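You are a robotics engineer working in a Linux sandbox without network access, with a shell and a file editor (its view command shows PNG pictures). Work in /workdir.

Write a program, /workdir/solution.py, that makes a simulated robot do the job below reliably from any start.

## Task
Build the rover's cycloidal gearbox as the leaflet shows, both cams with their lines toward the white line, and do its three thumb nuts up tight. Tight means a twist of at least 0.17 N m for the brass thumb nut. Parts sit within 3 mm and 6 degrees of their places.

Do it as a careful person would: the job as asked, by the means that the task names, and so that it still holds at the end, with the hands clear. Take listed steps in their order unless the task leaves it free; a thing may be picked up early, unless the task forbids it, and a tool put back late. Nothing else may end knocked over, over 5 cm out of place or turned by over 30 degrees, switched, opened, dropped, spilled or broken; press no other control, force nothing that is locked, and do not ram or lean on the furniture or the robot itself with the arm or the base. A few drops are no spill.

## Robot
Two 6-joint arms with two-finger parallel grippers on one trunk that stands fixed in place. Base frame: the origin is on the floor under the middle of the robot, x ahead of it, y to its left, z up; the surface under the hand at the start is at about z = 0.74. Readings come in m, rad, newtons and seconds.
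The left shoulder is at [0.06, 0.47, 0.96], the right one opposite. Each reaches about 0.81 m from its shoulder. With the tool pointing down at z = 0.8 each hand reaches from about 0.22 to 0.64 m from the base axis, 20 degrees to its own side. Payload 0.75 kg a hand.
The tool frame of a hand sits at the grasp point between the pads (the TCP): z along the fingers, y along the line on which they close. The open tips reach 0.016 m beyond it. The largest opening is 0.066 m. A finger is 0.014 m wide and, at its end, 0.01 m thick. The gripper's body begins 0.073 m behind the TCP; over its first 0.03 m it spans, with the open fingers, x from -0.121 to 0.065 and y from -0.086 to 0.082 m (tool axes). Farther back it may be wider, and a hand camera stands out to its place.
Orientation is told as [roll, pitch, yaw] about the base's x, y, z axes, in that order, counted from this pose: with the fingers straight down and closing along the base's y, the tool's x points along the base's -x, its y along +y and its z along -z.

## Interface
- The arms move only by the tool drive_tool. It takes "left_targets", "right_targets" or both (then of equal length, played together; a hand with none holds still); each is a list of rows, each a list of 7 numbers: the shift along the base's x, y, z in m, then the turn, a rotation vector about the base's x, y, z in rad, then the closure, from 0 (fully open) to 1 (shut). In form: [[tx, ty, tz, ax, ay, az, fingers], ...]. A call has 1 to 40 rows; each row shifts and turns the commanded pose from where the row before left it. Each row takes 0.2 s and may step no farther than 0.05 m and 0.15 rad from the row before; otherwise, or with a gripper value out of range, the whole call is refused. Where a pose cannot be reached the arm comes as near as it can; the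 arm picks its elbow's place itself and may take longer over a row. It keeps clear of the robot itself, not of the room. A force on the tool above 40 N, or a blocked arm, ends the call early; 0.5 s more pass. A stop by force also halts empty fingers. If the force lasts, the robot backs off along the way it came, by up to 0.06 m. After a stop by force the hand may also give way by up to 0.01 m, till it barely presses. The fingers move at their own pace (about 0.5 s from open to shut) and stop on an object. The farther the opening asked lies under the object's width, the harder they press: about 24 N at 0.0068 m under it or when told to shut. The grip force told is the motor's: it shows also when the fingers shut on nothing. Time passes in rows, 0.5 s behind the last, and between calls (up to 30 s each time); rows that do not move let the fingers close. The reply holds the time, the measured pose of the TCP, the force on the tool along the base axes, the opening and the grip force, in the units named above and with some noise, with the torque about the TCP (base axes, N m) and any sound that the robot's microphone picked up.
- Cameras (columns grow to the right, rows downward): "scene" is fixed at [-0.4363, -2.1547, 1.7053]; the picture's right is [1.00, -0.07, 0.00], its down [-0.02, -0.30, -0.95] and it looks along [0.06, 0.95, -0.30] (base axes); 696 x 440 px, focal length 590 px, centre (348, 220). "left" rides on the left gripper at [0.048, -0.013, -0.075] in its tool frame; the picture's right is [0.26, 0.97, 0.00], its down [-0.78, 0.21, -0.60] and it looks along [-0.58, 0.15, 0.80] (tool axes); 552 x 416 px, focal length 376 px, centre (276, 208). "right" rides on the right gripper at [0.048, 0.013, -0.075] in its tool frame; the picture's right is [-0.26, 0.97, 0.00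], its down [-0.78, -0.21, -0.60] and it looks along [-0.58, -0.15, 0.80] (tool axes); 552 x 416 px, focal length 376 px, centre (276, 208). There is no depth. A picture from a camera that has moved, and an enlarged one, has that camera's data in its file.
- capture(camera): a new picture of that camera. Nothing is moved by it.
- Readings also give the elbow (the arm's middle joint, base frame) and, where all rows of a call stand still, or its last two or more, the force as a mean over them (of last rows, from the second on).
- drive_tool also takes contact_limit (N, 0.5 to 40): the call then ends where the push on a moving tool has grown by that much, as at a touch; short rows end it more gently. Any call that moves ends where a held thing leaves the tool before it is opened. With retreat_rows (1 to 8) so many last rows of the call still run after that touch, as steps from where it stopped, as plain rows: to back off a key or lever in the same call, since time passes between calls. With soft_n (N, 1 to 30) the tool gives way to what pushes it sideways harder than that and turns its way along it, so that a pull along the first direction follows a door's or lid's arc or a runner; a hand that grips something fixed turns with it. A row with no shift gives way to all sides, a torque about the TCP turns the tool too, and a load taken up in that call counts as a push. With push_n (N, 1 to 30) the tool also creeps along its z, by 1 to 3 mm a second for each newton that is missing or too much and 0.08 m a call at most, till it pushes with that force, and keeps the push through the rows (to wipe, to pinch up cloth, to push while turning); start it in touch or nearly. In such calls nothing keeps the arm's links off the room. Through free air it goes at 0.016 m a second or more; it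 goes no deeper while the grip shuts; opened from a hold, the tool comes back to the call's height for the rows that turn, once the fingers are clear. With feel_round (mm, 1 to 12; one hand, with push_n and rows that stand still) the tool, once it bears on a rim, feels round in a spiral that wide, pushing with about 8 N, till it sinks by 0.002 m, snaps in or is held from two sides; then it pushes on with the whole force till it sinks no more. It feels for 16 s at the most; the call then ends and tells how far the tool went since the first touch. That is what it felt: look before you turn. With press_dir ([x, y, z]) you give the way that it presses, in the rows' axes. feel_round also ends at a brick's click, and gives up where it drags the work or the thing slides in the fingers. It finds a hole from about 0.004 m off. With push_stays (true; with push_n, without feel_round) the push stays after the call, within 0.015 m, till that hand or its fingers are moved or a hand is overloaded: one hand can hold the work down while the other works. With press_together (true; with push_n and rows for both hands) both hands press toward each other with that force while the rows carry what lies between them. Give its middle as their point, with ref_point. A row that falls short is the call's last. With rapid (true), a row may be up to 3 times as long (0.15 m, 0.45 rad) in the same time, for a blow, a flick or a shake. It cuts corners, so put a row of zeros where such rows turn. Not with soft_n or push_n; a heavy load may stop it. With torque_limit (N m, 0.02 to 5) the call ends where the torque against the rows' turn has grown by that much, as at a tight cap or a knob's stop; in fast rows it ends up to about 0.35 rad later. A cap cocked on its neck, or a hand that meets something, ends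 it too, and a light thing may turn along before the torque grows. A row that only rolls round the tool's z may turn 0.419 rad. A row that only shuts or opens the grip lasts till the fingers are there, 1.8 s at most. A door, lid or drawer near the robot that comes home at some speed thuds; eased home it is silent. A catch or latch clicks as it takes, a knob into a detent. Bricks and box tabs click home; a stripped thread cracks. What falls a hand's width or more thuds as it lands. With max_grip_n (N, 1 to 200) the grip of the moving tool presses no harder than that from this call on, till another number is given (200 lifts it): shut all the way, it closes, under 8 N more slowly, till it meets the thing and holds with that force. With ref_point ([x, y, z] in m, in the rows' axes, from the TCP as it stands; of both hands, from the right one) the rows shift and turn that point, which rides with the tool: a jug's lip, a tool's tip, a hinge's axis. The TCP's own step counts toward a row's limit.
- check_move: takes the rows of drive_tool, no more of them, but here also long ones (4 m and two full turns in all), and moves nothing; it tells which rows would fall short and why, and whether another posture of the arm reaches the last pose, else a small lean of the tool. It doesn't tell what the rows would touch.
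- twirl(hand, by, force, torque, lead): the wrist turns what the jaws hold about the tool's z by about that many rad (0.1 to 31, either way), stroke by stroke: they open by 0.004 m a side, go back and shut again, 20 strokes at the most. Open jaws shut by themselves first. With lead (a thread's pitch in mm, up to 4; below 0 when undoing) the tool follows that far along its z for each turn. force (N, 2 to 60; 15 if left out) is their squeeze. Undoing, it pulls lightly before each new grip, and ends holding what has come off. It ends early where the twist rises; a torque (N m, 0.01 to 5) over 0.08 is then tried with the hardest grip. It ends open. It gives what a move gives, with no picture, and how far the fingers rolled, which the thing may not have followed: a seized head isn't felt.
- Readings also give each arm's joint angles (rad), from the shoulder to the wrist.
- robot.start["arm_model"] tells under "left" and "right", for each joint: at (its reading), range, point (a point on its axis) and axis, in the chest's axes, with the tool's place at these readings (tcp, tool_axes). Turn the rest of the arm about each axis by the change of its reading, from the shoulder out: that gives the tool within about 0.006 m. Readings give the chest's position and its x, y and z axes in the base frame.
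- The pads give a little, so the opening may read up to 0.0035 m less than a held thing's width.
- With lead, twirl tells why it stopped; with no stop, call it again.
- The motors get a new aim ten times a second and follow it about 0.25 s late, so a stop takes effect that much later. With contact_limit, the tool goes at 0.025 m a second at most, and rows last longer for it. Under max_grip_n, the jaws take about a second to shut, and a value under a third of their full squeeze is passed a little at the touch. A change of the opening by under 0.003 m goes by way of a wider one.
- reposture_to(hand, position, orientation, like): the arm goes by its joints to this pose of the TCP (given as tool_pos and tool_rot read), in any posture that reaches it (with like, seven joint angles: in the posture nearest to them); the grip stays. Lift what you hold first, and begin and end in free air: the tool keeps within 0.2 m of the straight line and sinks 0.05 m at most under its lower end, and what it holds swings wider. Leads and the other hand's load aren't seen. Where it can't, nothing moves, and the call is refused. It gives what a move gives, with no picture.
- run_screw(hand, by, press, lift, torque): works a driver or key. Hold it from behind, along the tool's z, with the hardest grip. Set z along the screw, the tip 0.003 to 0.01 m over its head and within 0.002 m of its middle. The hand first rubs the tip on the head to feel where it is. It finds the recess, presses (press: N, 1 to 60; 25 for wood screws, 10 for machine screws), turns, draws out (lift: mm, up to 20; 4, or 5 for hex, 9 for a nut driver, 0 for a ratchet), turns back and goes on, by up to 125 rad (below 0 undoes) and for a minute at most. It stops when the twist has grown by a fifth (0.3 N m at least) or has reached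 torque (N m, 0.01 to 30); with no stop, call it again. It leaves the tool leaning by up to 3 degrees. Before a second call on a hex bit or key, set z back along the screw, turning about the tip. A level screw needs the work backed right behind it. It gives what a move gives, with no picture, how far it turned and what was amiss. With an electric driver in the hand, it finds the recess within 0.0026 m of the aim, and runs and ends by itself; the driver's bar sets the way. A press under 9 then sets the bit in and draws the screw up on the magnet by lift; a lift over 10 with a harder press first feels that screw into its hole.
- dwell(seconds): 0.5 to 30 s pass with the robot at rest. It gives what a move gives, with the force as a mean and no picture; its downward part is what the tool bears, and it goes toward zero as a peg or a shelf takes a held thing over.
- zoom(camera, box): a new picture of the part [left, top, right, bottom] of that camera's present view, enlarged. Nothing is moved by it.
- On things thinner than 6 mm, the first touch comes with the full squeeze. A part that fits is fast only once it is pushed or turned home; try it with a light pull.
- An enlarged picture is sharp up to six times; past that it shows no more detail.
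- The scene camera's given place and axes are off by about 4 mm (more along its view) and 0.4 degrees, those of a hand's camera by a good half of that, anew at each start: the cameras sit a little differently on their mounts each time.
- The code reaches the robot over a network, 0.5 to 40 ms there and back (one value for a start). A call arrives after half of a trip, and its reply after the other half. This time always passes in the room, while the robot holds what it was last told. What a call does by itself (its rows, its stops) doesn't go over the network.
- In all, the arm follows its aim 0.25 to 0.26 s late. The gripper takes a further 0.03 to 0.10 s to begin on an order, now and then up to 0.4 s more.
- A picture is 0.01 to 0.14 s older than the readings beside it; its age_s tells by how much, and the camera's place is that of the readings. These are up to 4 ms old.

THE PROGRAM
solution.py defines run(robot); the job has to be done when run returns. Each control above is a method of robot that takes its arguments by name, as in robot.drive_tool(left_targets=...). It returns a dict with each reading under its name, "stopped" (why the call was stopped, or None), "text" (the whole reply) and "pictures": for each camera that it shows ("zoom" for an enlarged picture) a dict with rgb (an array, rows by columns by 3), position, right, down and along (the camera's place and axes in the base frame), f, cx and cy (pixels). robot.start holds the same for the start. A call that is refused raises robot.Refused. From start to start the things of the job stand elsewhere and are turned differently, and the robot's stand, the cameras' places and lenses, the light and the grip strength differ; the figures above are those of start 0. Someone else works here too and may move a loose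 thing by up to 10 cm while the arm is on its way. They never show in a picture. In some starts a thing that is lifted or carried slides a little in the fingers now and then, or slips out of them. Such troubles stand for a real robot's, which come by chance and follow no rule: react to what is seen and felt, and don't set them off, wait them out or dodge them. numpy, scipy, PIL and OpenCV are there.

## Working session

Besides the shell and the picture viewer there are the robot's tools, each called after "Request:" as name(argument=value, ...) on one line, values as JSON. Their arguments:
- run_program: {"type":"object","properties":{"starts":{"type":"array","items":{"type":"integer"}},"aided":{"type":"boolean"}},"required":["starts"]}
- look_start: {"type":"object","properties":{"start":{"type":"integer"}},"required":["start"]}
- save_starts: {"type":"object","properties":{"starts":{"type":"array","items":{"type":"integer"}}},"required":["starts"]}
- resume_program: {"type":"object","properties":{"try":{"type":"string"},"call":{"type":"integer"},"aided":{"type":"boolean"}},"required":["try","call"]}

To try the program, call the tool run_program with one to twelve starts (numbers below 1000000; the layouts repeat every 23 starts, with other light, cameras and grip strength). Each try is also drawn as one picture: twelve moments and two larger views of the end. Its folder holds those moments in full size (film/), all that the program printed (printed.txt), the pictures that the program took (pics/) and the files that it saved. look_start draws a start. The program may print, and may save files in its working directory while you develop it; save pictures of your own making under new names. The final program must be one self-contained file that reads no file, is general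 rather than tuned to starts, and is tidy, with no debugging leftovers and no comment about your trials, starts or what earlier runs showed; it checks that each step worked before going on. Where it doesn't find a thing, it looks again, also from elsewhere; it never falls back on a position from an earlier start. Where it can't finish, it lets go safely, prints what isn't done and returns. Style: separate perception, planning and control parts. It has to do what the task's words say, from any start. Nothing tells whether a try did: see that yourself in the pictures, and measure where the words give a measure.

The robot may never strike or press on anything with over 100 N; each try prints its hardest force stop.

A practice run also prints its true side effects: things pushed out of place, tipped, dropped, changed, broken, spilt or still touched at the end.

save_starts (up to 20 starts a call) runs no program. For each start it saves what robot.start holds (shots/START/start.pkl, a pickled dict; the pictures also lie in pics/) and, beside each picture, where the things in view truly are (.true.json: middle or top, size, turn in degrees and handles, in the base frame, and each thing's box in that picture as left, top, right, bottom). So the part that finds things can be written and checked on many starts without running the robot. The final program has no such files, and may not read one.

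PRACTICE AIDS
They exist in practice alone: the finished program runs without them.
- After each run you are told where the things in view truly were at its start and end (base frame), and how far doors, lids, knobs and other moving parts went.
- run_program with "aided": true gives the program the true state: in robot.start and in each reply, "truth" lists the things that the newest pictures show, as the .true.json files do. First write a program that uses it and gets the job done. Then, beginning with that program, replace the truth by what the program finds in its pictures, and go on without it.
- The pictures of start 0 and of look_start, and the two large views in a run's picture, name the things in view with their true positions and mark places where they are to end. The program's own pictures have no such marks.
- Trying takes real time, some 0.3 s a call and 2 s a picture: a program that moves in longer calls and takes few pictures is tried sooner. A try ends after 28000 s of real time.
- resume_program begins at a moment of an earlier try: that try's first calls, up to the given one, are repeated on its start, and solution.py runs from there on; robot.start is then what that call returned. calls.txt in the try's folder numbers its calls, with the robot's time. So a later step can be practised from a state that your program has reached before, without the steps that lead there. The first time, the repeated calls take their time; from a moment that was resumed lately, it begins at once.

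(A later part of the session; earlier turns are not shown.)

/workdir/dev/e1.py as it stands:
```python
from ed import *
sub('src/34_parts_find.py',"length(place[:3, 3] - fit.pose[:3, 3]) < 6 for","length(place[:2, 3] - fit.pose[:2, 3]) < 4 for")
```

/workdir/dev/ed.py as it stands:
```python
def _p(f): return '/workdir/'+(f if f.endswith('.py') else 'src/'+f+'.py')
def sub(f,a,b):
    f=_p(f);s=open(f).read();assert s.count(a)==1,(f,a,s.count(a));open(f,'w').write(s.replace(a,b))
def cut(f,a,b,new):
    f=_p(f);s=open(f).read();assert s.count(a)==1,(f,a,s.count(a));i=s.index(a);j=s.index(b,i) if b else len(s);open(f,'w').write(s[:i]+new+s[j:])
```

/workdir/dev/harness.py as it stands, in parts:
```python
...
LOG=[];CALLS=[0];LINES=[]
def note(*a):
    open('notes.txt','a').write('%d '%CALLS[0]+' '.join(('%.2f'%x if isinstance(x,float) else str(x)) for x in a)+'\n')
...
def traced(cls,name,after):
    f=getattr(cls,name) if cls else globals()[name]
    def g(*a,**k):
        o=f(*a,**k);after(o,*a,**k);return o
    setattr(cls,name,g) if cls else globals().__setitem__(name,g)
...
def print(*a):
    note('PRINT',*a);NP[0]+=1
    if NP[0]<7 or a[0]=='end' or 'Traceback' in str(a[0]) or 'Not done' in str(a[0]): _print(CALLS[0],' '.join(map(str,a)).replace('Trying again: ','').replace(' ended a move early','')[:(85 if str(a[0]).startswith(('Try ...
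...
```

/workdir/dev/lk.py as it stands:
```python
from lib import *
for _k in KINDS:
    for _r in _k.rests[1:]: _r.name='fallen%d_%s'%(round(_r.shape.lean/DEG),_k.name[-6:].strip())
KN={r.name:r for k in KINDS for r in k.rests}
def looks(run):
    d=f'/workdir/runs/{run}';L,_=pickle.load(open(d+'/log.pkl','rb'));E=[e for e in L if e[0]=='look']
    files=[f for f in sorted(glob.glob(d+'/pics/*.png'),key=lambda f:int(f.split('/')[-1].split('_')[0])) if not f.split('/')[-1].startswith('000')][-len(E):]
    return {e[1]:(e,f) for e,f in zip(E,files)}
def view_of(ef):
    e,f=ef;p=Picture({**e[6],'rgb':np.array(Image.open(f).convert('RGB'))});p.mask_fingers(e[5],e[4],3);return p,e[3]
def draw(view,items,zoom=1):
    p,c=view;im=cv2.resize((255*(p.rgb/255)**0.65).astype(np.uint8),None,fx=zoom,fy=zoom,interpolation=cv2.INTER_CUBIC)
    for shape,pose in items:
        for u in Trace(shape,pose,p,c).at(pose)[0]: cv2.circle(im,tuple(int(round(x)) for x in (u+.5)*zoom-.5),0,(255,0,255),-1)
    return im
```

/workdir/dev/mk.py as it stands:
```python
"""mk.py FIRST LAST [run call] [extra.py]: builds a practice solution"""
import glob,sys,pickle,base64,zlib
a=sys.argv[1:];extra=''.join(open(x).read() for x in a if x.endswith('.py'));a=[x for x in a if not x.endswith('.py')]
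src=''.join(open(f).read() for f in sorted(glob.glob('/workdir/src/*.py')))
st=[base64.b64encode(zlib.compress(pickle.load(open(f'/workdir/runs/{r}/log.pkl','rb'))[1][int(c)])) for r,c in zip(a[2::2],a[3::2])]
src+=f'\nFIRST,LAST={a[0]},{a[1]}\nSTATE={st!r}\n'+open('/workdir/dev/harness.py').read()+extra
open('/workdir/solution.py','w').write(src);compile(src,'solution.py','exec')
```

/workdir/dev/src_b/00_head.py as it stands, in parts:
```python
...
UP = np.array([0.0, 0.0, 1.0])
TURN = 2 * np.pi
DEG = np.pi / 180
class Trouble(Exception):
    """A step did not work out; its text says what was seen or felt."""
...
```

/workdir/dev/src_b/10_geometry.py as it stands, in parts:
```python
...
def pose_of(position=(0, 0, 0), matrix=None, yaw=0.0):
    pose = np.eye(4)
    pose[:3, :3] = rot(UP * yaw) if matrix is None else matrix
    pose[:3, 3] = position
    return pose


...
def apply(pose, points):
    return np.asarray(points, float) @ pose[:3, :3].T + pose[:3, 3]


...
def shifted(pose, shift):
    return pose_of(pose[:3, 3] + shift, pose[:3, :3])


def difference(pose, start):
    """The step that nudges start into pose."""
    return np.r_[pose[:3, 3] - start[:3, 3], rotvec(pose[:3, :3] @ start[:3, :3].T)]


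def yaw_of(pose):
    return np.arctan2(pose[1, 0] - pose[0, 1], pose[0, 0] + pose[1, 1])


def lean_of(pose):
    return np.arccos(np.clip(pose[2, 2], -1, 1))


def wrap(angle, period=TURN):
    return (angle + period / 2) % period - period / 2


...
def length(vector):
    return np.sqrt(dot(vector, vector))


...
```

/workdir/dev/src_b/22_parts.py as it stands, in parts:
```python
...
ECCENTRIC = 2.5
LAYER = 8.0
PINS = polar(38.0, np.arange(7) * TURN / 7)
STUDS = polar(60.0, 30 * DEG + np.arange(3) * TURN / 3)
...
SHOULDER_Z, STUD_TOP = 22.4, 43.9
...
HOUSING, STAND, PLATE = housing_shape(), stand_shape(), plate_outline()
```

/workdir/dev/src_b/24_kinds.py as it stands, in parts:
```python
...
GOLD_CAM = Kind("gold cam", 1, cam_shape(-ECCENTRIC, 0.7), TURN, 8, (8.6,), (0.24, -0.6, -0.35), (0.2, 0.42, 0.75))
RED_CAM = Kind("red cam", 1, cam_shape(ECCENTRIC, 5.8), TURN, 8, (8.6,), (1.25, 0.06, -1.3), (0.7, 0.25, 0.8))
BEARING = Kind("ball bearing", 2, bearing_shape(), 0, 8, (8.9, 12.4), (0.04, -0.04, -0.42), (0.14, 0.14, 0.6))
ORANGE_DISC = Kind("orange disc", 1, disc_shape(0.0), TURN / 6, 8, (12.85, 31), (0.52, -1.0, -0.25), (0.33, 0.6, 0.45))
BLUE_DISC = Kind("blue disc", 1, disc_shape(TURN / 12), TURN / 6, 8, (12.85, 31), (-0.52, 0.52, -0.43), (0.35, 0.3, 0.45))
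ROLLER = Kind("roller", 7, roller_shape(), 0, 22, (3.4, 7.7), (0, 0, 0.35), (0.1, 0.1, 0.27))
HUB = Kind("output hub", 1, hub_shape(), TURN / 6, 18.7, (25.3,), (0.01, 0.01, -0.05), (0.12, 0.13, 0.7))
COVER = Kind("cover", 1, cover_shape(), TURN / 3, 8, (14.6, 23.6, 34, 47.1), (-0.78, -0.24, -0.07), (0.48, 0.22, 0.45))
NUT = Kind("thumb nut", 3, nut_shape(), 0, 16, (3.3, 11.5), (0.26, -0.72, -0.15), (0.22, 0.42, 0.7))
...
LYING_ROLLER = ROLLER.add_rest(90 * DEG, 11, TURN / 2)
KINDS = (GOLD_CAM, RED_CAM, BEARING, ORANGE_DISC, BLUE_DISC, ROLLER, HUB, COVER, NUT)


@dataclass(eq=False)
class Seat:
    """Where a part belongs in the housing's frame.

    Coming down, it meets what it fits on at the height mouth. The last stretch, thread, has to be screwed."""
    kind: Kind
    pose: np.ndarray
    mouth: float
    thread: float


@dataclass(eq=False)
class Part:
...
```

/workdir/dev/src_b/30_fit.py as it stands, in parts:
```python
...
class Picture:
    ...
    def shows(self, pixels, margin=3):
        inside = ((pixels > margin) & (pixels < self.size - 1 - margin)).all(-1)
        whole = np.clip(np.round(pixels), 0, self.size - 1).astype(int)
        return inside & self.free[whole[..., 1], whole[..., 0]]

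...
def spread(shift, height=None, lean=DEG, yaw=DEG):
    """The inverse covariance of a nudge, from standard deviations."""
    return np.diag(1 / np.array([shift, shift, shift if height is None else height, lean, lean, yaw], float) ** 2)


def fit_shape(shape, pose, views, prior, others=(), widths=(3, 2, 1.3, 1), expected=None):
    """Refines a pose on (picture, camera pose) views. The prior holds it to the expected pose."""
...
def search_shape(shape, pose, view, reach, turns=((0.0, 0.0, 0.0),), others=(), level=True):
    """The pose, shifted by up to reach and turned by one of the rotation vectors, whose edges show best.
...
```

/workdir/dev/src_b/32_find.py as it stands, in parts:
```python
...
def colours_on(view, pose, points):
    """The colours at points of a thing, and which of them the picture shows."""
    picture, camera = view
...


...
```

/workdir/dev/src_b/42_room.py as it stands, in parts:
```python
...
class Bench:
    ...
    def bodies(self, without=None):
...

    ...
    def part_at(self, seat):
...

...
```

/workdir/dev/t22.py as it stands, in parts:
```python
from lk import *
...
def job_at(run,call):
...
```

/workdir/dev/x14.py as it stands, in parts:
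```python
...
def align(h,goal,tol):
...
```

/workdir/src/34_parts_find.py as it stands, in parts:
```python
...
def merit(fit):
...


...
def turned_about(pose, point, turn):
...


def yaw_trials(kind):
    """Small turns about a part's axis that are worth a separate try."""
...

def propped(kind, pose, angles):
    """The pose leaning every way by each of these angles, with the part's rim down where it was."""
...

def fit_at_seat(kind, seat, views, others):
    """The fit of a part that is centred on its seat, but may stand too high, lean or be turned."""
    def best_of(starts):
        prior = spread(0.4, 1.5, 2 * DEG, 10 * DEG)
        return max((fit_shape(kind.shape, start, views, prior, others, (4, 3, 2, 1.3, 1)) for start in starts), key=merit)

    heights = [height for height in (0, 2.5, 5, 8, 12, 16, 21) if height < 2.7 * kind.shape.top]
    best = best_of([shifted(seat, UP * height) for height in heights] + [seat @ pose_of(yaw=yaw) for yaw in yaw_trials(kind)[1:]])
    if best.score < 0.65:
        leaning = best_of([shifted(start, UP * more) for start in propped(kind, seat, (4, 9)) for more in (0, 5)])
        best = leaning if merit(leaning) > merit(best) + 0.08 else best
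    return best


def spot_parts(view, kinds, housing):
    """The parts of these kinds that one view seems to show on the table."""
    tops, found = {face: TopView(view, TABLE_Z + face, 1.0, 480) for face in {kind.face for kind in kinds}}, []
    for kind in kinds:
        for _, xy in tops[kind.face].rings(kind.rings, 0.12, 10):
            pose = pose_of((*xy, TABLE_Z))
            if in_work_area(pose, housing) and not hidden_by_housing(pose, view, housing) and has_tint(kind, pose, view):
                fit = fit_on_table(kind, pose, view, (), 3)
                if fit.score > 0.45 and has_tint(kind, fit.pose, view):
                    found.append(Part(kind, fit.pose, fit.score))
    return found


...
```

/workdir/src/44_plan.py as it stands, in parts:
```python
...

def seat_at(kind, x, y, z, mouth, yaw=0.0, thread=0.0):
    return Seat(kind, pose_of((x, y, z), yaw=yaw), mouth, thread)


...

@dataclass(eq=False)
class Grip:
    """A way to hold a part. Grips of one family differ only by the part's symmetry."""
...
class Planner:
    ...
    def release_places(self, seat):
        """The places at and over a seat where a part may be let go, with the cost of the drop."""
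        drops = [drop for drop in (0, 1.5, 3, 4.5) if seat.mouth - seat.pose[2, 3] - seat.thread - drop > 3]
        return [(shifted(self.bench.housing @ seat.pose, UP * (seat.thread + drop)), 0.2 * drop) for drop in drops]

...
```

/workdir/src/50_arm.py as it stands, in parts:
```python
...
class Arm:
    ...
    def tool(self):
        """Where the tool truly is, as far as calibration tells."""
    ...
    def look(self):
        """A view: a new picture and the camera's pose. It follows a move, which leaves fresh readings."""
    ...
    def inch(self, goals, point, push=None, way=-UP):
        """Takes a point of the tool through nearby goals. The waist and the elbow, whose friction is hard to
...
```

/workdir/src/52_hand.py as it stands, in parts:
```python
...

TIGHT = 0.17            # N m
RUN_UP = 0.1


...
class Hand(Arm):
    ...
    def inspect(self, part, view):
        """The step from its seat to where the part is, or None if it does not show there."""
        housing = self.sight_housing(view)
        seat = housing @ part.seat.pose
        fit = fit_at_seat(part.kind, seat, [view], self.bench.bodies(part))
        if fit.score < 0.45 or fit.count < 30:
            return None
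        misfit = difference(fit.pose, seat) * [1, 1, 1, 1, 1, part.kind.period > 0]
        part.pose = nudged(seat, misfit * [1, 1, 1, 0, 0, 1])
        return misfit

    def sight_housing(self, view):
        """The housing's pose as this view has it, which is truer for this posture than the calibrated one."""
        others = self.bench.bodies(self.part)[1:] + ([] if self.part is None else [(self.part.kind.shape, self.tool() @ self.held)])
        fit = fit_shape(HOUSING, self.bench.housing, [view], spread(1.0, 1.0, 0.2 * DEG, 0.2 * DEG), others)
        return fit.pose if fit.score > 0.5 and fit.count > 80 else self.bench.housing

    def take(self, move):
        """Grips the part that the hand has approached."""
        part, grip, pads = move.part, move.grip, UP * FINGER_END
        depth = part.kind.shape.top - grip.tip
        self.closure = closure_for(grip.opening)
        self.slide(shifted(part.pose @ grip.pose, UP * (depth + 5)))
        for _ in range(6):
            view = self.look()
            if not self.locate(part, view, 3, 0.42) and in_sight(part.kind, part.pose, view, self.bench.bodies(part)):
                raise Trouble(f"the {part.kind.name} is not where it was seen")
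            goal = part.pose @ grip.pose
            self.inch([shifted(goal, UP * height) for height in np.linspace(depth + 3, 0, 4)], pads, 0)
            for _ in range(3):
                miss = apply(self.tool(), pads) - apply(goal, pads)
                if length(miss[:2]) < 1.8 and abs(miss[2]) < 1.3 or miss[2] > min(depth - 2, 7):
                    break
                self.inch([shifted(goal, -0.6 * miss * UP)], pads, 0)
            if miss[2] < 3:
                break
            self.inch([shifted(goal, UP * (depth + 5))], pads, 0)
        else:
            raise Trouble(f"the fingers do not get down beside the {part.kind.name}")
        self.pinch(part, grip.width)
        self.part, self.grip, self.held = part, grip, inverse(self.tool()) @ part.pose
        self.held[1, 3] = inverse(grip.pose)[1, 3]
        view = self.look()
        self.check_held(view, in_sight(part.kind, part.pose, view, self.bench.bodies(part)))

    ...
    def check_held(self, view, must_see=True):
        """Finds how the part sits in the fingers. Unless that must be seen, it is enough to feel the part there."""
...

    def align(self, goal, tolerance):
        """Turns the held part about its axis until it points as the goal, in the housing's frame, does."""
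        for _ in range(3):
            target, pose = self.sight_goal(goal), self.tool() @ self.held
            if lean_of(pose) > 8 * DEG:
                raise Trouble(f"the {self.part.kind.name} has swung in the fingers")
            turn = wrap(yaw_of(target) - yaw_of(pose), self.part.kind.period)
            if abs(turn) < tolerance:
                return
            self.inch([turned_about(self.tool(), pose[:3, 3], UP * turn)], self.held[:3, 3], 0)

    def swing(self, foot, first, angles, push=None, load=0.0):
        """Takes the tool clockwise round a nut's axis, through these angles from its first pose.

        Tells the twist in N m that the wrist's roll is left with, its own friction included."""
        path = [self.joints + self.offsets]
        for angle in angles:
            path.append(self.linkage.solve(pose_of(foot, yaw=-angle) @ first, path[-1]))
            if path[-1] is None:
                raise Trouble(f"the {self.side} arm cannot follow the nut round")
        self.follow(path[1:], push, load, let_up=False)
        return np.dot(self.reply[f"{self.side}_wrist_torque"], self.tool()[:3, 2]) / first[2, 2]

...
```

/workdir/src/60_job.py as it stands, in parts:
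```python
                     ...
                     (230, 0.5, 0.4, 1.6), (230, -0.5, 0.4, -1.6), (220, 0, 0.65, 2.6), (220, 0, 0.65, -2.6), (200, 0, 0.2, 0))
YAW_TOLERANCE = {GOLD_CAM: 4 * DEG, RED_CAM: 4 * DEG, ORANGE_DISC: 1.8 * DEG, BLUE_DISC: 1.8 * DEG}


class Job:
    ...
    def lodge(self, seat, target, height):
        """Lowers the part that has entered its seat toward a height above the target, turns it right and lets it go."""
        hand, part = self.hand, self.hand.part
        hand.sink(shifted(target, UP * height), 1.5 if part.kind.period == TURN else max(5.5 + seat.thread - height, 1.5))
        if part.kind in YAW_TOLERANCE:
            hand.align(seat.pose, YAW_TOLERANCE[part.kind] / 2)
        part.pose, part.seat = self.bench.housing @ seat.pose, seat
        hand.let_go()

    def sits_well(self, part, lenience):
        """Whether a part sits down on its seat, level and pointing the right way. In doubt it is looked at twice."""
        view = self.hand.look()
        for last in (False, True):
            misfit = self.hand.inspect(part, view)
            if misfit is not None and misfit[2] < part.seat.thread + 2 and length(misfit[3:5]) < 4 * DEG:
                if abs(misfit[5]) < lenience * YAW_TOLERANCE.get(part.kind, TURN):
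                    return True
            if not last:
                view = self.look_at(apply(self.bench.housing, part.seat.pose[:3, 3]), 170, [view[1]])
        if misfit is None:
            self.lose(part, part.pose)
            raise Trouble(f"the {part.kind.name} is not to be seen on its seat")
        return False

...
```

```bash
cd /workdir; cat > /tmp/e.py <<'EOF'
import sys;sys.path.insert(0,'/workdir/dev')
from ed import *
cut('34_parts_find','def fit_at_seat(','def spot_parts','''def fit_at_seat(kind, seat, view, others):
    """The fit of a part that is about centred on its seat, but may stand too high, lean or be turned."""
    def best_of(starts):
        prior = spread(0.4, 1.5, 2 * DEG, 10 * DEG)
        return max((fit_shape(kind.shape, start, [view], prior, others, (4, 3, 2, 1.3, 1)) for start in starts), key=merit)

    starts = [shifted(seat, UP * height) for height in (0, 2.5, 5, 8, 12, 16, 21) if height < 2.7 * kind.shape.top]
    starts += [seat @ pose_of(yaw=yaw) for yaw in yaw_trials(kind)[1:]]
    best = best_of(starts + [search_shape(kind.shape, seat, view, 1.6, others=others)[0]] * (kind in CAM_IN))
    if best.score < 0.65:
        leaning = best_of([shifted(start, UP * more) for start in propped(kind, seat, (4, 9)) for more in (0, 5)])
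        best = leaning if merit(leaning) > merit(best) + 0.08 else best
    return best


def line_turn(kind, pose, view):
    """The turn from a cam's pose to where the line on it shows."""
    start, end, brighter = CAM_LINES[kind]
    turns = np.arange(-20, 20.1, 0.5) * DEG

    def brightness(offsets):
        strip = [(x, y, LAYER) for x in np.linspace(start, end, 6) for y in offsets]
        return colours_on(view, pose, [apply(pose_of(yaw=turn), strip) for turn in turns])[0].mean((1, 2))

    contrast = brighter * (brightness((-0.6, -0.2, 0.2, 0.6)) - brightness((-1.7, -1.3, -1.0, 1.0, 1.3, 1.7)))
    weights = np.maximum(contrast - 0.7 * contrast.max(), 0)
    return weights @ turns / max(weights.sum(), 1e-9)


def fit_cam(kind, seat, view, others):
    """The fit of a cam that is down on the shaft, where it has play both sideways and in its turn."""
    fits = []
    for aside in (0, -0.7, 0.7):
        pose = fit_shape(kind.shape, seat @ pose_of((0, aside, 0)), [view], spread(0.7, 0.3, 0.3 * DEG, 0.1 * DEG), others).pose
        pose = pose @ pose_of(yaw=line_turn(kind, pose, view))
        fits.append(fit_shape(kind.shape, pose, [view], spread(0.7, 0.3, 0.3 * DEG, 3 * DEG), others, (2, 1.3, 1)))
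    return max(fits, key=merit)


''')
sub('24_kinds','''COVER, NUT)

''','''COVER, NUT)
CAM_IN = {ORANGE_DISC: GOLD_CAM, BLUE_DISC: RED_CAM}
CAM_LINES = {GOLD_CAM: (2.0, 7.6, -1), RED_CAM: (6.2, 7.8, 1)}      # x from, x to, and whether darker or brighter

''')
sub('24_kinds','''has to be screwed."""
    kind: Kind
    pose: np.ndarray
    mouth: float
    thread: float
''','''has to be screwed.
    It is let go no lower than drop above its place, lest it or the fingers drag what lies below."""
    kind: Kind
    pose: np.ndarray
    mouth: float
    thread: float
    drop: float
''')
cut('44_plan','def seat_at(','@dataclass(eq=False)\nclass Grip','''def seat_at(kind, x, y, z, mouth, yaw=0.0, thread=0.0, drop=0.0):
    return Seat(kind, pose_of((x, y, z), yaw=yaw), mouth, thread, drop)


SEATS = [
    seat_at(GOLD_CAM, ECCENTRIC, 0, 0, 15.8),
    seat_at(BEARING, ECCENTRIC, 0, 0, LAYER),
    seat_at(ORANGE_DISC, ECCENTRIC, 0, 0, LAYER, drop=1.5),
    seat_at(RED_CAM, -ECCENTRIC, 0, LAYER, 15.8, drop=1.5),
    seat_at(BEARING, -ECCENTRIC, 0, LAYER, 2 * LAYER, drop=1.5),
    seat_at(BLUE_DISC, -ECCENTRIC, 0, LAYER, 2 * LAYER, drop=1.5),
    *[seat_at(ROLLER, *PINS[k], 0, 21.0, drop=4.5) for k in (0, 3, 5, 2, 4, 1, 6)],
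    seat_at(HUB, 0, 0, 1.1, 2 * LAYER, drop=3.0),
    seat_at(COVER, 0, 0, SHOULDER_Z, STUD_TOP, 30 * DEG),
    *[seat_at(NUT, *stud, SHOULDER_Z + LAYER, STUD_TOP - 1, thread=7.0) for stud in STUDS],
]


''')
sub('44_plan','if seat.mouth - seat.pose[2, 3] - seat.thread - drop > 3]','if seat.drop <= drop < seat.mouth - seat.pose[2, 3] - seat.thread - 3]')
sub('52_hand','fit_at_seat(part.kind, seat, [view],','fit_at_seat(part.kind, seat, view,')
sub('52_hand','''    def sight_housing(self, view):
        """The housing's pose as this view has it, which is truer for this posture than the calibrated one."""
        others = self.bench.bodies(self.part)[1:] + ([] if self.part is None else [(self.part.kind.shape, self.tool() @ self.held)])
        fit = fit_shape(HOUSING, self.bench.housing, [view], spread(1.0, 1.0, 0.2 * DEG, 0.2 * DEG), others)
        return fit.pose if fit.score > 0.5 and fit.count > 80 else self.bench.housing
''','''    def bodies(self):
        """The housing and the parts, the held one where it is now."""
        return self.bench.bodies(self.part) + ([] if self.part is None else [(self.part.kind.shape, self.tool() @ self.held)])

    def sight_housing(self, view):
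        """The housing's pose as this view has it, which is truer for this posture than the calibrated one."""
        fit = fit_shape(HOUSING, self.bench.housing, [view], spread(1.0, 1.0, 0.2 * DEG, 0.2 * DEG), self.bodies()[1:])
        return fit.pose if fit.score > 0.5 and fit.count > 80 else self.bench.housing

    def sight_cam(self, kind, view):
        """How far a cam's line is turned from the white line, or None if it does not show."""
        seat = self.sight_housing(view) @ next(seat.pose for seat in SEATS if seat.kind is kind)
        fit = fit_cam(kind, seat, view, [(shape, pose) for shape, pose in self.bodies() if shape is not kind.shape])
        return difference(fit.pose, seat)[5] if fit.score > 0.6 and fit.count > 60 else None
''')
sub('52_hand','''            for _ in range(3):
                miss = apply(self.tool(), pads) - apply(goal, pads)
                if length(miss[:2]) < 1.8 and abs(miss[2]) < 1.3 or miss[2] > min(depth - 2, 7):
                    break
                self.inch([shifted(goal, -0.6 * miss * UP)], pads, 0)
''','''            for share in (0.6, 0.3, 0.3, None):
                miss = apply(self.tool(), pads) - apply(goal, pads)
                if length(miss[:2]) < 1.8 and abs(miss[2]) < 1.3 or miss[2] > min(depth - 2, 7) or share is None:
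                    break
                self.inch([shifted(goal, -share * miss * UP)], pads, 0)
''')
cut('52_hand','    def align(self','    def swing','''    def align(self, goal):
        """Turns the held disc to its goal in the housing's frame, and the cam in it square.

        A cam has play on the shaft; pushed against the shaft's flat, it loses that."""
        cam = CAM_IN[self.part.kind]
        for attempt in range(6):
            view = self.look()
            self.check_held(view)
            housing, pose = self.sight_housing(view), self.tool() @ self.held
            if lean_of(pose) > 8 * DEG:
                raise Trouble(f"the {self.part.kind.name} has swung in the fingers")
            target, skew = housing @ goal, self.sight_cam(cam, view)
            turn, height = wrap(yaw_of(target) - yaw_of(pose), self.part.kind.period), self.miss(target)[2]
            square = attempt > 1 if skew is None else abs(skew) < CAM_TOLERANCE / 2
            if square and abs(turn) < DISC_TOLERANCE / 2 and height < 3:
                return
            way = housing[:3, :3] @ [-0.95, -0.3 * np.clip((skew or 0) / CAM_TOLERANCE, -1, 1) * np.sign(goal[0, 3]), 0]
            moved = shifted(turned_about(self.tool(), pose[:3, 3], UP * turn), 0.8 * way - UP * height * (height > 2))
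            self.inch([moved], self.held[:3, 3], 2.5, way)

''')
sub('52_hand','''TIGHT = 0.17            # N m
''','''TIGHT = 0.17            # N m
CAM_TOLERANCE, DISC_TOLERANCE = 4 * DEG, 1.8 * DEG
''')
sub('60_job','''YAW_TOLERANCE = {GOLD_CAM: 4 * DEG, RED_CAM: 4 * DEG, ORANGE_DISC: 1.8 * DEG, BLUE_DISC: 1.8 * DEG}
''','')
sub('60_job','''        if part.kind in YAW_TOLERANCE:
            hand.align(seat.pose, YAW_TOLERANCE[part.kind] / 2)
''','''        if part.kind in CAM_IN:
            hand.align(shifted(seat.pose, UP * height))
''')
sub('60_job','''        """Whether a part sits down on its seat, level and pointing the right way. In doubt it is looked at twice."""''','''        """Whether a part sits down on its seat and level, and a disc and its cam point the right way. In doubt it is looked at twice."""''')
sub('60_job','''                if abs(misfit[5]) < lenience * YAW_TOLERANCE.get(part.kind, TURN):
                    return True
''','''                if part.kind not in CAM_IN:
                    return True
                skew = self.hand.sight_cam(CAM_IN[part.kind], view)
                if abs(misfit[5]) < lenience * DISC_TOLERANCE and (last if skew is None else abs(skew) < lenience * CAM_TOLERANCE):
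                    return True
''')
EOF
python /tmp/e.py && cat >> dev/harness.py <<'EOF'

def truth(name):
    for l in LOG[::-1]:
        if l[0]=='call':
            for t in l[4].get('truth') or []:
                if name in t['name']: return t['yaw']
            if 'truth' not in l[4]: break
    return np.nan
traced(Hand,'sight_cam',lambda o,h,k,v:note(' CAM',k.name,o if o is None else float(o/DEG),'true',truth(k.name)+90,'held' if h.part else ''))
EOF
python dev/mk.py 0 15 && python - <<'EOF'
import sys;sys.path.insert(0,'/workdir/dev')
import os;os.chdir('/workdir/dev')
from t22 import *
for run,c in (('046_start69',176),('046_start69',268),('046_start73',287),('044_start79',170)):
    job,h=job_at(run,c);v=view_of(looks(run)[c])
    print(h.sight_cam(RED_CAM if c>250 else GOLD_CAM,v)/DEG)
p=job.bench.part_at(SEATS[2]);print(h.inspect(p,v))
EOF
grep -n "YAW_TOL" src/*
```

```text
-5.220735326593529
4.906904334845169
8.52212274756559
-13.635741988392141
[-2.07 -0.66 -1.24  0.    0.    0.02]
```

Request:
run_program(starts=[69,70,71,72,73,74,76,77,78,79], aided=true)

```text
start 69: the program ran to its end; ended at 781 s after 434 calls; force stops 0; side effects: none; picture: runs/047_start69/film.png
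truly, at the start (base frame, m): ball bearing middle [0.329, -0.073, 0.744], turned 72.0 degrees; orange lobed disc middle [0.399, 0.292, 0.744], turned 38.0 degrees; red cam middle [0.395, -0.195, 0.744], turned -34.0 degrees; ball bearing middle [0.513, -0.304, 0.744], turned -61.0 degrees; blue lobed disc middle [0.49, -0.219, 0.744], turned 167.0 degrees; white roller middle [0.478, 0.301, 0.751], turned 126.0 degrees; white roller middle [0.567, 0.367, 0.751], turned 75.0 degrees; white roller middle [0.519, 0.246, 0.751], turned -129.0 degrees; white roller middle [0.548, 0.122, 0.751], turned -97.0 degrees; white roller middle [0.648, 0.239, 0.751], turned 3.0 degrees; white roller middle [0.373, 0.076, 0.751], turned -170.0 degrees; output hub middle [0.431, 0.158, 0.763], turned -77.0 degrees; green gearbox cover middle [0.402, -0.416, 0.744], turned 160.0 degrees; brass thumb nut middle [0.607, 0.016, 0.748], turned -168.0 degrees; brass thumb nut middle [0.362, 0.18, 0.748], turned 2.0 degrees; brass thumb nut middle [0.325, -0.122, 0.748], turned -126.0 degrees
truly, at the end (base frame, m): orange lobed disc middle [0.449, -0.051, 0.8], turned -29.0 degrees; blue lobed disc middle [0.451, -0.047, 0.808], turned -150.0 degrees; white roller middle [0.467, -0.016, 0.807], turned 120.0 degrees; white roller middle [0.487, -0.041, 0.807], turned -107.0 degrees; white roller middle [0.48, -0.074, 0.807], turned -60.0 degrees; white roller middle [0.45, -0.088, 0.807], turned 160.0 degrees; output hub middle [0.449, -0.05, 0.821], turned -29.0 degrees; green gearbox cover middle [0.455, -0.041, 0.822], turned 150.0 degrees; brass thumb nut middle [0.607, 0.016, 0.748], turned -168.0 degrees; brass thumb nut middle [0.325, -0.122, 0.748], turned -126.0 degrees
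101 18 parts [450.16 -45.59]
434 end 780.6 cpu 110 MB 314

start 70: the program ran to its end; ended at 874 s after 442 calls; force stops 0; side effects: none; picture: runs/047_start70/film.png
truly, at the start (base frame, m): gold cam middle [0.549, -0.134, 0.744], turned 163.0 degrees; ball bearing middle [0.322, 0.073, 0.744], turned -142.0 degrees; orange lobed disc middle [0.32, 0.289, 0.744], turned -61.0 degrees; red cam middle [0.401, 0.188, 0.744], turned 38.0 degrees; ball bearing middle [0.368, -0.289, 0.744], turned 153.0 degrees; blue lobed disc middle [0.489, -0.212, 0.744], turned 93.0 degrees; white roller middle [0.451, 0.128, 0.751], turned -108.0 degrees; white roller middle [0.559, 0.127, 0.751], turned 87.0 degrees; white roller middle [0.644, 0.238, 0.751], turned -99.0 degrees; white roller middle [0.475, 0.312, 0.751], turned 172.0 degrees; white roller middle [0.373, 0.015, 0.751], turned -149.0 degrees; white roller middle [0.525, 0.119, 0.751], turned 98.0 degrees; white roller middle [0.44, 0.212, 0.751], turned -47.0 degrees; output hub middle [0.515, 0.239, 0.763], turned -120.0 degrees; green gearbox cover middle [0.551, -0.373, 0.744], turned -162.0 degrees; brass thumb nut middle [0.367, -0.047, 0.748], turned -79.0 degrees
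truly, at the end (base frame, m): orange lobed disc middle [0.499, -0.002, 0.8], turned -150.0 degrees; blue lobed disc middle [0.5, 0.003, 0.808], turned 89.0 degrees; white roller middle [0.53, -0.023, 0.807], turned 91.0 degrees; white roller middle [0.517, 0.035, 0.807], turned -79.0 degrees; white roller middle [0.5, -0.038, 0.807], turned -143.0 degrees; white roller middle [0.537, 0.008, 0.807], turned 83.0 degrees; output hub middle [0.499, 0.0, 0.821], turned -151.0 degrees; green gearbox cover middle [0.505, 0.009, 0.822], turned 150.0 degrees; brass thumb nut middle [0.613, 0.043, 0.748], turned -166.0 degrees
101 18 parts [500.95  -4.83]
192 the red cam is no longer where it was seen.
442 end 873.8 cpu 192 MB 324

start 71: the program ran to its end; ended at 848 s after 463 calls; force stops 0; side effects: none; picture: runs/047_start71/film.png
truly, at the start (base frame, m): gold cam middle [0.521, 0.011, 0.744], turned 159.0 degrees; ball bearing middle [0.311, 0.227, 0.744], turned -4.0 degrees; orange lobed disc middle [0.534, 0.255, 0.744], turned 12.0 degrees; red cam middle [0.469, -0.22, 0.744], turned -19.0 degrees; ball bearing middle [0.378, -0.254, 0.744], turned 85.0 degrees; blue lobed disc middle [0.304, -0.284, 0.744], turned -112.0 degrees; white roller middle [0.367, 0.311, 0.751], turned -167.0 degrees; white roller middle [0.434, 0.126, 0.751], turned 0.0 degrees; white roller middle [0.327, 0.167, 0.751], turned 9.0 degrees; white roller middle [0.259, 0.151, 0.751], turned -19.0 degrees; white roller middle [0.288, -0.142, 0.751], turned 135.0 degrees; white roller middle [0.514, -0.056, 0.751], turned -162.0 degrees; white roller middle [0.522, 0.335, 0.751], turned 3.0 degrees; output hub middle [0.315, 0.073, 0.763], turned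 -178.0 degrees; green gearbox cover middle [0.498, -0.336, 0.744], turned -99.0 degrees; brass thumb nut middle [0.531, -0.145, 0.748], turned 50.0 degrees
truly, at the end (base frame, m): white roller middle [0.37, -0.124, 0.807], turned -100.0 degrees; white roller middle [0.4, -0.138, 0.807], turned -135.0 degrees; output hub middle [0.4, -0.1, 0.821], turned 149.0 degrees; green gearbox cover middle [0.388, -0.1, 0.822], turned -90.0 degrees; brass thumb nut middle [0.531, -0.145, 0.748], turned 50.0 degrees; brass thumb nut middle [0.281, -0.359, 0.748], turned 124.0 degrees; brass thumb nut middle [0.283, -0.032, 0.748], turned -81.0 degrees
104 18 parts [397.33 -93.76]
463 end 847.7 cpu 126 MB 342

start 72: the program ran to its end; ended at 1623 s after 749 calls; force stops 0; side effects: none; picture: runs/047_start72/film.png
truly, at the start (base frame, m): gold cam middle [0.406, 0.128, 0.744], turned 10.0 degrees; ball bearing middle [0.575, 0.052, 0.744], turned -144.0 degrees; orange lobed disc middle [0.641, 0.266, 0.744], turned 17.0 degrees; red cam middle [0.492, -0.303, 0.744], turned -90.0 degrees; ball bearing middle [0.349, -0.394, 0.744], turned 139.0 degrees; blue lobed disc middle [0.328, -0.157, 0.744], turned -130.0 degrees; white roller middle [0.669, 0.096, 0.751], turned 40.0 degrees; white roller middle [0.393, 0.172, 0.751], turned 180.0 degrees; white roller middle [0.435, 0.023, 0.751], turned -65.0 degrees; white roller middle [0.596, -0.038, 0.751], turned 68.0 degrees; white roller middle [0.446, 0.087, 0.751], turned -63.0 degrees; white roller middle [0.531, 0.167, 0.751], turned 27.0 degrees; white roller middle [0.468, 0.225, 0.751], turned 84.0 degrees; output hub middle [0.342, -0.029, 0.763], turned 32.0 degrees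; green gearbox cover middle [0.546, -0.419, 0.744], turned -64.0 degrees; brass thumb nut middle [0.5, -0.212, 0.748], turned -102.0 degrees
truly, at the end (base frame, m): gold cam middle [0.5, -0.103, 0.8], turned -91.0 degrees; ball bearing middle [0.575, 0.052, 0.744], turned -144.0 degrees; orange lobed disc middle [0.656, 0.375, 0.769], turned -99.0 degrees; ball bearing middle [0.5, -0.103, 0.8], turned -141.0 degrees; blue lobed disc middle [0.328, -0.157, 0.744], turned -130.0 degrees; white roller middle [0.435, 0.023, 0.751], turned -65.0 degrees; white roller middle [0.531, 0.167, 0.751], turned 27.0 degrees; white roller middle [0.468, 0.225, 0.751], turned 84.0 degrees; output hub middle [0.342, -0.029, 0.763], turned 32.0 degrees; green gearbox cover middle [0.546, -0.419, 0.744], turned -64.0 degrees; brass thumb nut middle [0.5, -0.212, 0.748], turned -102.0 degrees; brass thumb nut middle [0.654, -0.123, 0.748], turned -111.0 degrees; brass thumb nut middle [0.348, -0.245, 0.748], turned -103.0 degrees; gearbox leaflet middle [0.818, -0.114, 0.873], turned -83.0 degrees
99 18 parts [ 498.95 -106.57]
165 the left arm: stopped in row 9 (left hand): the held thing left the tool; the command
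283 no orange disc is to be seen.
352 no orange disc is to be seen.
421 no orange disc is to be seen.
487 no orange disc is to be seen.
749 Not done the orange disc could not be fitted

start 73: the program ran to its end; ended at 886 s after 495 calls; force stops 0; side effects: none; picture: runs/047_start73/film.png
truly, at the start (base frame, m): gold cam middle [0.514, -0.139, 0.744], turned 120.0 degrees; ball bearing middle [0.517, 0.305, 0.744], turned 77.0 degrees; orange lobed disc middle [0.608, 0.346, 0.744], turned -136.0 degrees; red cam middle [0.576, -0.065, 0.744], turned 103.0 degrees; ball bearing middle [0.326, -0.233, 0.744], turned -58.0 degrees; blue lobed disc middle [0.59, -0.155, 0.744], turned -34.0 degrees; white roller middle [0.386, 0.344, 0.751], turned 66.0 degrees; white roller middle [0.367, 0.144, 0.751], turned 104.0 degrees; white roller middle [0.405, 0.146, 0.751], turned -99.0 degrees; white roller middle [0.392, 0.187, 0.751], turned -65.0 degrees; white roller middle [0.65, 0.107, 0.751], turned -21.0 degrees; white roller middle [0.502, 0.175, 0.751], turned 115.0 degrees; white roller middle [0.312, 0.378, 0.751], turned -18.0 degrees; output hub middle [0.412, 0.452, 0.763], turned 39.0 degrees; green gearbox cover middle [0.488, -0.375, 0.744], turned -36.0 degrees; brass thumb nut middle [0.306, 0.028, 0.748], turned 31.0 degrees
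truly, at the end (base frame, m): orange lobed disc middle [0.45, -0.002, 0.8], turned -151.0 degrees; blue lobed disc middle [0.45, 0.002, 0.808], turned 30.0 degrees; white roller middle [0.433, 0.034, 0.807], turned 59.0 degrees; white roller middle [0.487, 0.008, 0.807], turned -121.0 degrees; white roller middle [0.467, 0.035, 0.807], turned -132.0 degrees; white roller middle [0.42, -0.024, 0.807], turned -26.0 degrees; white roller middle [0.45, -0.038, 0.807], turned 92.0 degrees; white roller middle [0.48, -0.024, 0.807], turned 56.0 degrees; output hub middle [0.45, 0.001, 0.821], turned -31.0 degrees; green gearbox cover middle [0.439, 0.0, 0.822], turned -90.0 degrees; brass thumb nut middle [0.306, 0.028, 0.748], turned 31.0 degrees
106 18 parts [444.69   0.85]
173 the red cam is no longer where it was seen.
495 end 885.5 cpu 131 MB 298

start 74: the program ran to its end; ended at 801 s after 441 calls; force stops 0; side effects: none; picture: runs/047_start74/film.png
truly, at the start (base frame, m): gold cam middle [0.507, 0.317, 0.744], turned -7.0 degrees; ball bearing middle [0.319, -0.024, 0.744], turned -19.0 degrees; orange lobed disc middle [0.528, 0.162, 0.744], turned -102.0 degrees; red cam middle [0.512, -0.175, 0.744], turned 24.0 degrees; ball bearing middle [0.381, 0.198, 0.744], turned 167.0 degrees; blue lobed disc middle [0.587, 0.053, 0.744], turned -120.0 degrees; white roller middle [0.439, 0.364, 0.751], turned 36.0 degrees; white roller middle [0.384, 0.343, 0.751], turned 54.0 degrees; white roller middle [0.555, 0.355, 0.751], turned 91.0 degrees; white roller middle [0.352, 0.425, 0.751], turned 160.0 degrees; white roller middle [0.344, 0.143, 0.751], turned 124.0 degrees; white roller middle [0.308, 0.042, 0.751], turned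 147.0 degrees; output hub middle [0.491, 0.259, 0.763], turned 169.0 degrees; green gearbox cover middle [0.388, -0.284, 0.744], turned 126.0 degrees; brass thumb nut middle [0.444, 0.132, 0.748], turned -64.0 degrees; brass thumb nut middle [0.361, -0.128, 0.748], turned 85.0 degrees
truly, at the end (base frame, m): orange lobed disc middle [0.45, -0.001, 0.8], turned -92.0 degrees; blue lobed disc middle [0.45, 0.002, 0.808], turned -93.0 degrees; white roller middle [0.48, -0.024, 0.807], turned -173.0 degrees; white roller middle [0.433, 0.035, 0.807], turned 1.0 degrees; white roller middle [0.487, 0.009, 0.807], turned 58.0 degrees; white roller middle [0.42, -0.023, 0.807], turned 50.0 degrees; white roller middle [0.466, 0.034, 0.807], turned 77.0 degrees; white roller middle [0.45, -0.038, 0.807], turned 174.0 degrees; output hub middle [0.45, 0.0, 0.821], turned 149.0 degrees; green gearbox cover middle [0.455, 0.009, 0.822], turned 150.0 degrees; brass thumb nut middle [0.361, -0.128, 0.748], turned 85.0 degrees; brass thumb nut middle [0.61, -0.073, 0.748], turned 171.0 degrees
109 18 parts [452.43  -5.42]
441 end 801.2 cpu 117 MB 343

start 76: the program ran to its end; ended at 1006 s after 540 calls; force stops 0; side effects: none; picture: runs/047_start76/film.png
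truly, at the start (base frame, m): gold cam middle [0.538, 0.048, 0.744], turned 42.0 degrees; ball bearing middle [0.455, 0.174, 0.744], turned 10.0 degrees; orange lobed disc middle [0.249, 0.114, 0.744], turned -106.0 degrees; red cam middle [0.456, -0.286, 0.744], turned -20.0 degrees; ball bearing middle [0.312, -0.316, 0.744], turned -124.0 degrees; blue lobed disc middle [0.261, -0.166, 0.744], turned 90.0 degrees; white roller middle [0.337, 0.231, 0.751], turned -95.0 degrees; white roller middle [0.291, 0.238, 0.751], turned -32.0 degrees; white roller middle [0.31, 0.294, 0.751], turned 162.0 degrees; white roller middle [0.393, 0.042, 0.751], turned -70.0 degrees; white roller middle [0.46, 0.038, 0.751], turned -62.0 degrees; white roller middle [0.529, 0.13, 0.751], turned 55.0 degrees; output hub middle [0.541, -0.038, 0.763], turned -91.0 degrees; green gearbox cover middle [0.432, -0.457, 0.744], turned -67.0 degrees; brass thumb nut middle [0.327, 0.076, 0.748], turned -170.0 degrees; brass thumb nut middle [0.542, -0.23, 0.748], turned 12.0 degrees
truly, at the end (base frame, m): white roller middle [0.37, -0.124, 0.807], turned -90.0 degrees; output hub middle [0.4, -0.1, 0.821], turned -90.0 degrees; green gearbox cover middle [0.389, -0.1, 0.822], turned -90.0 degrees; brass thumb nut middle [0.327, 0.076, 0.748], turned -170.0 degrees; brass thumb nut middle [0.542, -0.23, 0.748], turned 12.0 degrees; brass thumb nut middle [0.29, -0.034, 0.748], turned -133.0 degrees
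117 18 parts [401.84 -97.67]
465 the roller is no longer where it was seen.
540 end 1005.7 cpu 144 MB 288

start 77: the program ran to its end; ended at 925 s after 494 calls; force stops 0; side effects: none; picture: runs/047_start77/film.png
truly, at the start (base frame, m): gold cam middle [0.32, -0.183, 0.744], turned -106.0 degrees; ball bearing middle [0.356, 0.251, 0.744], turned 107.0 degrees; orange lobed disc middle [0.588, -0.071, 0.744], turned -73.0 degrees; red cam middle [0.32, -0.129, 0.744], turned 145.0 degrees; ball bearing middle [0.358, -0.257, 0.744], turned 82.0 degrees; blue lobed disc middle [0.357, -0.364, 0.744], turned 171.0 degrees; white roller middle [0.42, 0.096, 0.751], turned 88.0 degrees; white roller middle [0.411, 0.15, 0.751], turned -10.0 degrees; white roller middle [0.292, 0.266, 0.751], turned 25.0 degrees; white roller middle [0.563, 0.057, 0.751], turned 70.0 degrees; white roller middle [0.404, 0.211, 0.751], turned 165.0 degrees; white roller middle [0.4, 0.313, 0.751], turned -62.0 degrees; output hub middle [0.48, 0.255, 0.763], turned 92.0 degrees; green gearbox cover middle [0.518, -0.406, 0.744], turned -64.0 degrees; brass thumb nut middle [0.399, -0.19, 0.748], turned 15.0 degrees; brass thumb nut middle [0.573, -0.168, 0.748], turned 177.0 degrees
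truly, at the end (base frame, m): orange lobed disc middle [0.45, -0.051, 0.8], turned 90.0 degrees; blue lobed disc middle [0.449, -0.047, 0.808], turned -31.0 degrees; white roller middle [0.45, -0.088, 0.807], turned 106.0 degrees; white roller middle [0.466, -0.016, 0.807], turned -95.0 degrees; white roller middle [0.42, -0.074, 0.807], turned -60.0 degrees; white roller middle [0.487, -0.041, 0.807], turned 78.0 degrees; white roller middle [0.48, -0.074, 0.807], turned -150.0 degrees; output hub middle [0.449, -0.049, 0.821], turned 30.0 degrees; green gearbox cover middle [0.439, -0.05, 0.822], turned -90.0 degrees
101 18 parts [452.15 -51.8 ]
494 end 925.2 cpu 126 MB 351

start 78: the program ran to its end; ended at 900 s after 497 calls; force stops 0; side effects: none; picture: runs/047_start78/film.png
truly, at the start (base frame, m): ball bearing middle [0.379, -0.08, 0.744], turned -158.0 degrees; orange lobed disc middle [0.525, 0.405, 0.744], turned 57.0 degrees; red cam middle [0.608, -0.128, 0.744], turned 27.0 degrees; ball bearing middle [0.537, -0.115, 0.744], turned -133.0 degrees; blue lobed disc middle [0.403, -0.23, 0.744], turned 87.0 degrees; white roller middle [0.454, 0.359, 0.751], turned 22.0 degrees; white roller middle [0.372, 0.25, 0.751], turned 106.0 degrees; white roller middle [0.407, 0.324, 0.751], turned 169.0 degrees; white roller middle [0.434, 0.407, 0.751], turned 80.0 degrees; white roller middle [0.572, 0.242, 0.751], turned -76.0 degrees; white roller middle [0.527, 0.319, 0.751], turned -152.0 degrees; output hub middle [0.433, 0.471, 0.763], turned -92.0 degrees; green gearbox cover middle [0.517, -0.291, 0.744], turned 90.0 degrees; brass thumb nut middle [0.599, 0.369, 0.748], turned -17.0 degrees; brass thumb nut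 middle [0.478, 0.21, 0.748], turned 95.0 degrees; brass thumb nut middle [0.376, 0.119, 0.748], turned 150.0 degrees
truly, at the end (base frame, m): blue lobed disc middle [0.5, 0.052, 0.808], turned 27.0 degrees; white roller middle [0.517, 0.084, 0.807], turned 138.0 degrees; white roller middle [0.47, 0.026, 0.807], turned 16.0 degrees; white roller middle [0.463, 0.059, 0.807], turned -136.0 degrees; output hub middle [0.5, 0.05, 0.821], turned -152.0 degrees; green gearbox cover middle [0.506, 0.059, 0.822], turned 150.0 degrees; brass thumb nut middle [0.478, 0.21, 0.748], turned 95.0 degrees
101 18 parts [497.96  50.77]
278 the blue disc has swung in the fingers.
497 end 900.2 cpu 121 MB 319

start 79: the program ran to its end; ended at 801 s after 444 calls; force stops 0; side effects: none; picture: runs/047_start79/film.png
truly, at the start (base frame, m): gold cam middle [0.509, 0.299, 0.744], turned 17.0 degrees; ball bearing middle [0.657, 0.125, 0.744], turned -75.0 degrees; orange lobed disc middle [0.481, 0.191, 0.744], turned 85.0 degrees; red cam middle [0.561, -0.203, 0.744], turned 47.0 degrees; ball bearing middle [0.367, -0.128, 0.744], turned 96.0 degrees; blue lobed disc middle [0.466, -0.206, 0.744], turned 22.0 degrees; white roller middle [0.514, 0.391, 0.751], turned -92.0 degrees; white roller middle [0.469, 0.259, 0.751], turned 55.0 degrees; white roller middle [0.412, 0.082, 0.751], turned 39.0 degrees; white roller middle [0.589, 0.252, 0.751], turned 141.0 degrees; white roller middle [0.418, 0.25, 0.751], turned 106.0 degrees; output hub middle [0.664, -0.073, 0.763], turned 172.0 degrees; green gearbox cover middle [0.654, -0.352, 0.744], turned -148.0 degrees; brass thumb nut middle [0.354, -0.279, 0.748], turned -102.0 degrees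; brass thumb nut middle [0.385, -0.048, 0.748], turned 31.0 degrees; brass thumb nut middle [0.668, -0.141, 0.748], turned 21.0 degrees
truly, at the end (base frame, m): orange lobed disc middle [0.499, -0.001, 0.8], turned 151.0 degrees; blue lobed disc middle [0.5, 0.002, 0.808], turned 151.0 degrees; white roller middle [0.53, -0.024, 0.807], turned 147.0 degrees; white roller middle [0.47, -0.023, 0.807], turned 59.0 degrees; white roller middle [0.537, 0.008, 0.807], turned 121.0 degrees; white roller middle [0.517, 0.035, 0.807], turned 71.0 degrees; white roller middle [0.5, -0.038, 0.807], turned 80.0 degrees; white roller middle [0.484, 0.035, 0.807], turned 92.0 degrees; output hub middle [0.499, 0.0, 0.821], turned 151.0 degrees; green gearbox cover middle [0.505, 0.009, 0.822], turned 150.0 degrees; brass thumb nut middle [0.354, -0.279, 0.748], turned -102.0 degrees
104 18 parts [496.68   3.98]
150 the left arm: stopped in row 8 (left hand): the held thing left the tool; the command
444 end 800.6 cpu 112 MB 314
```

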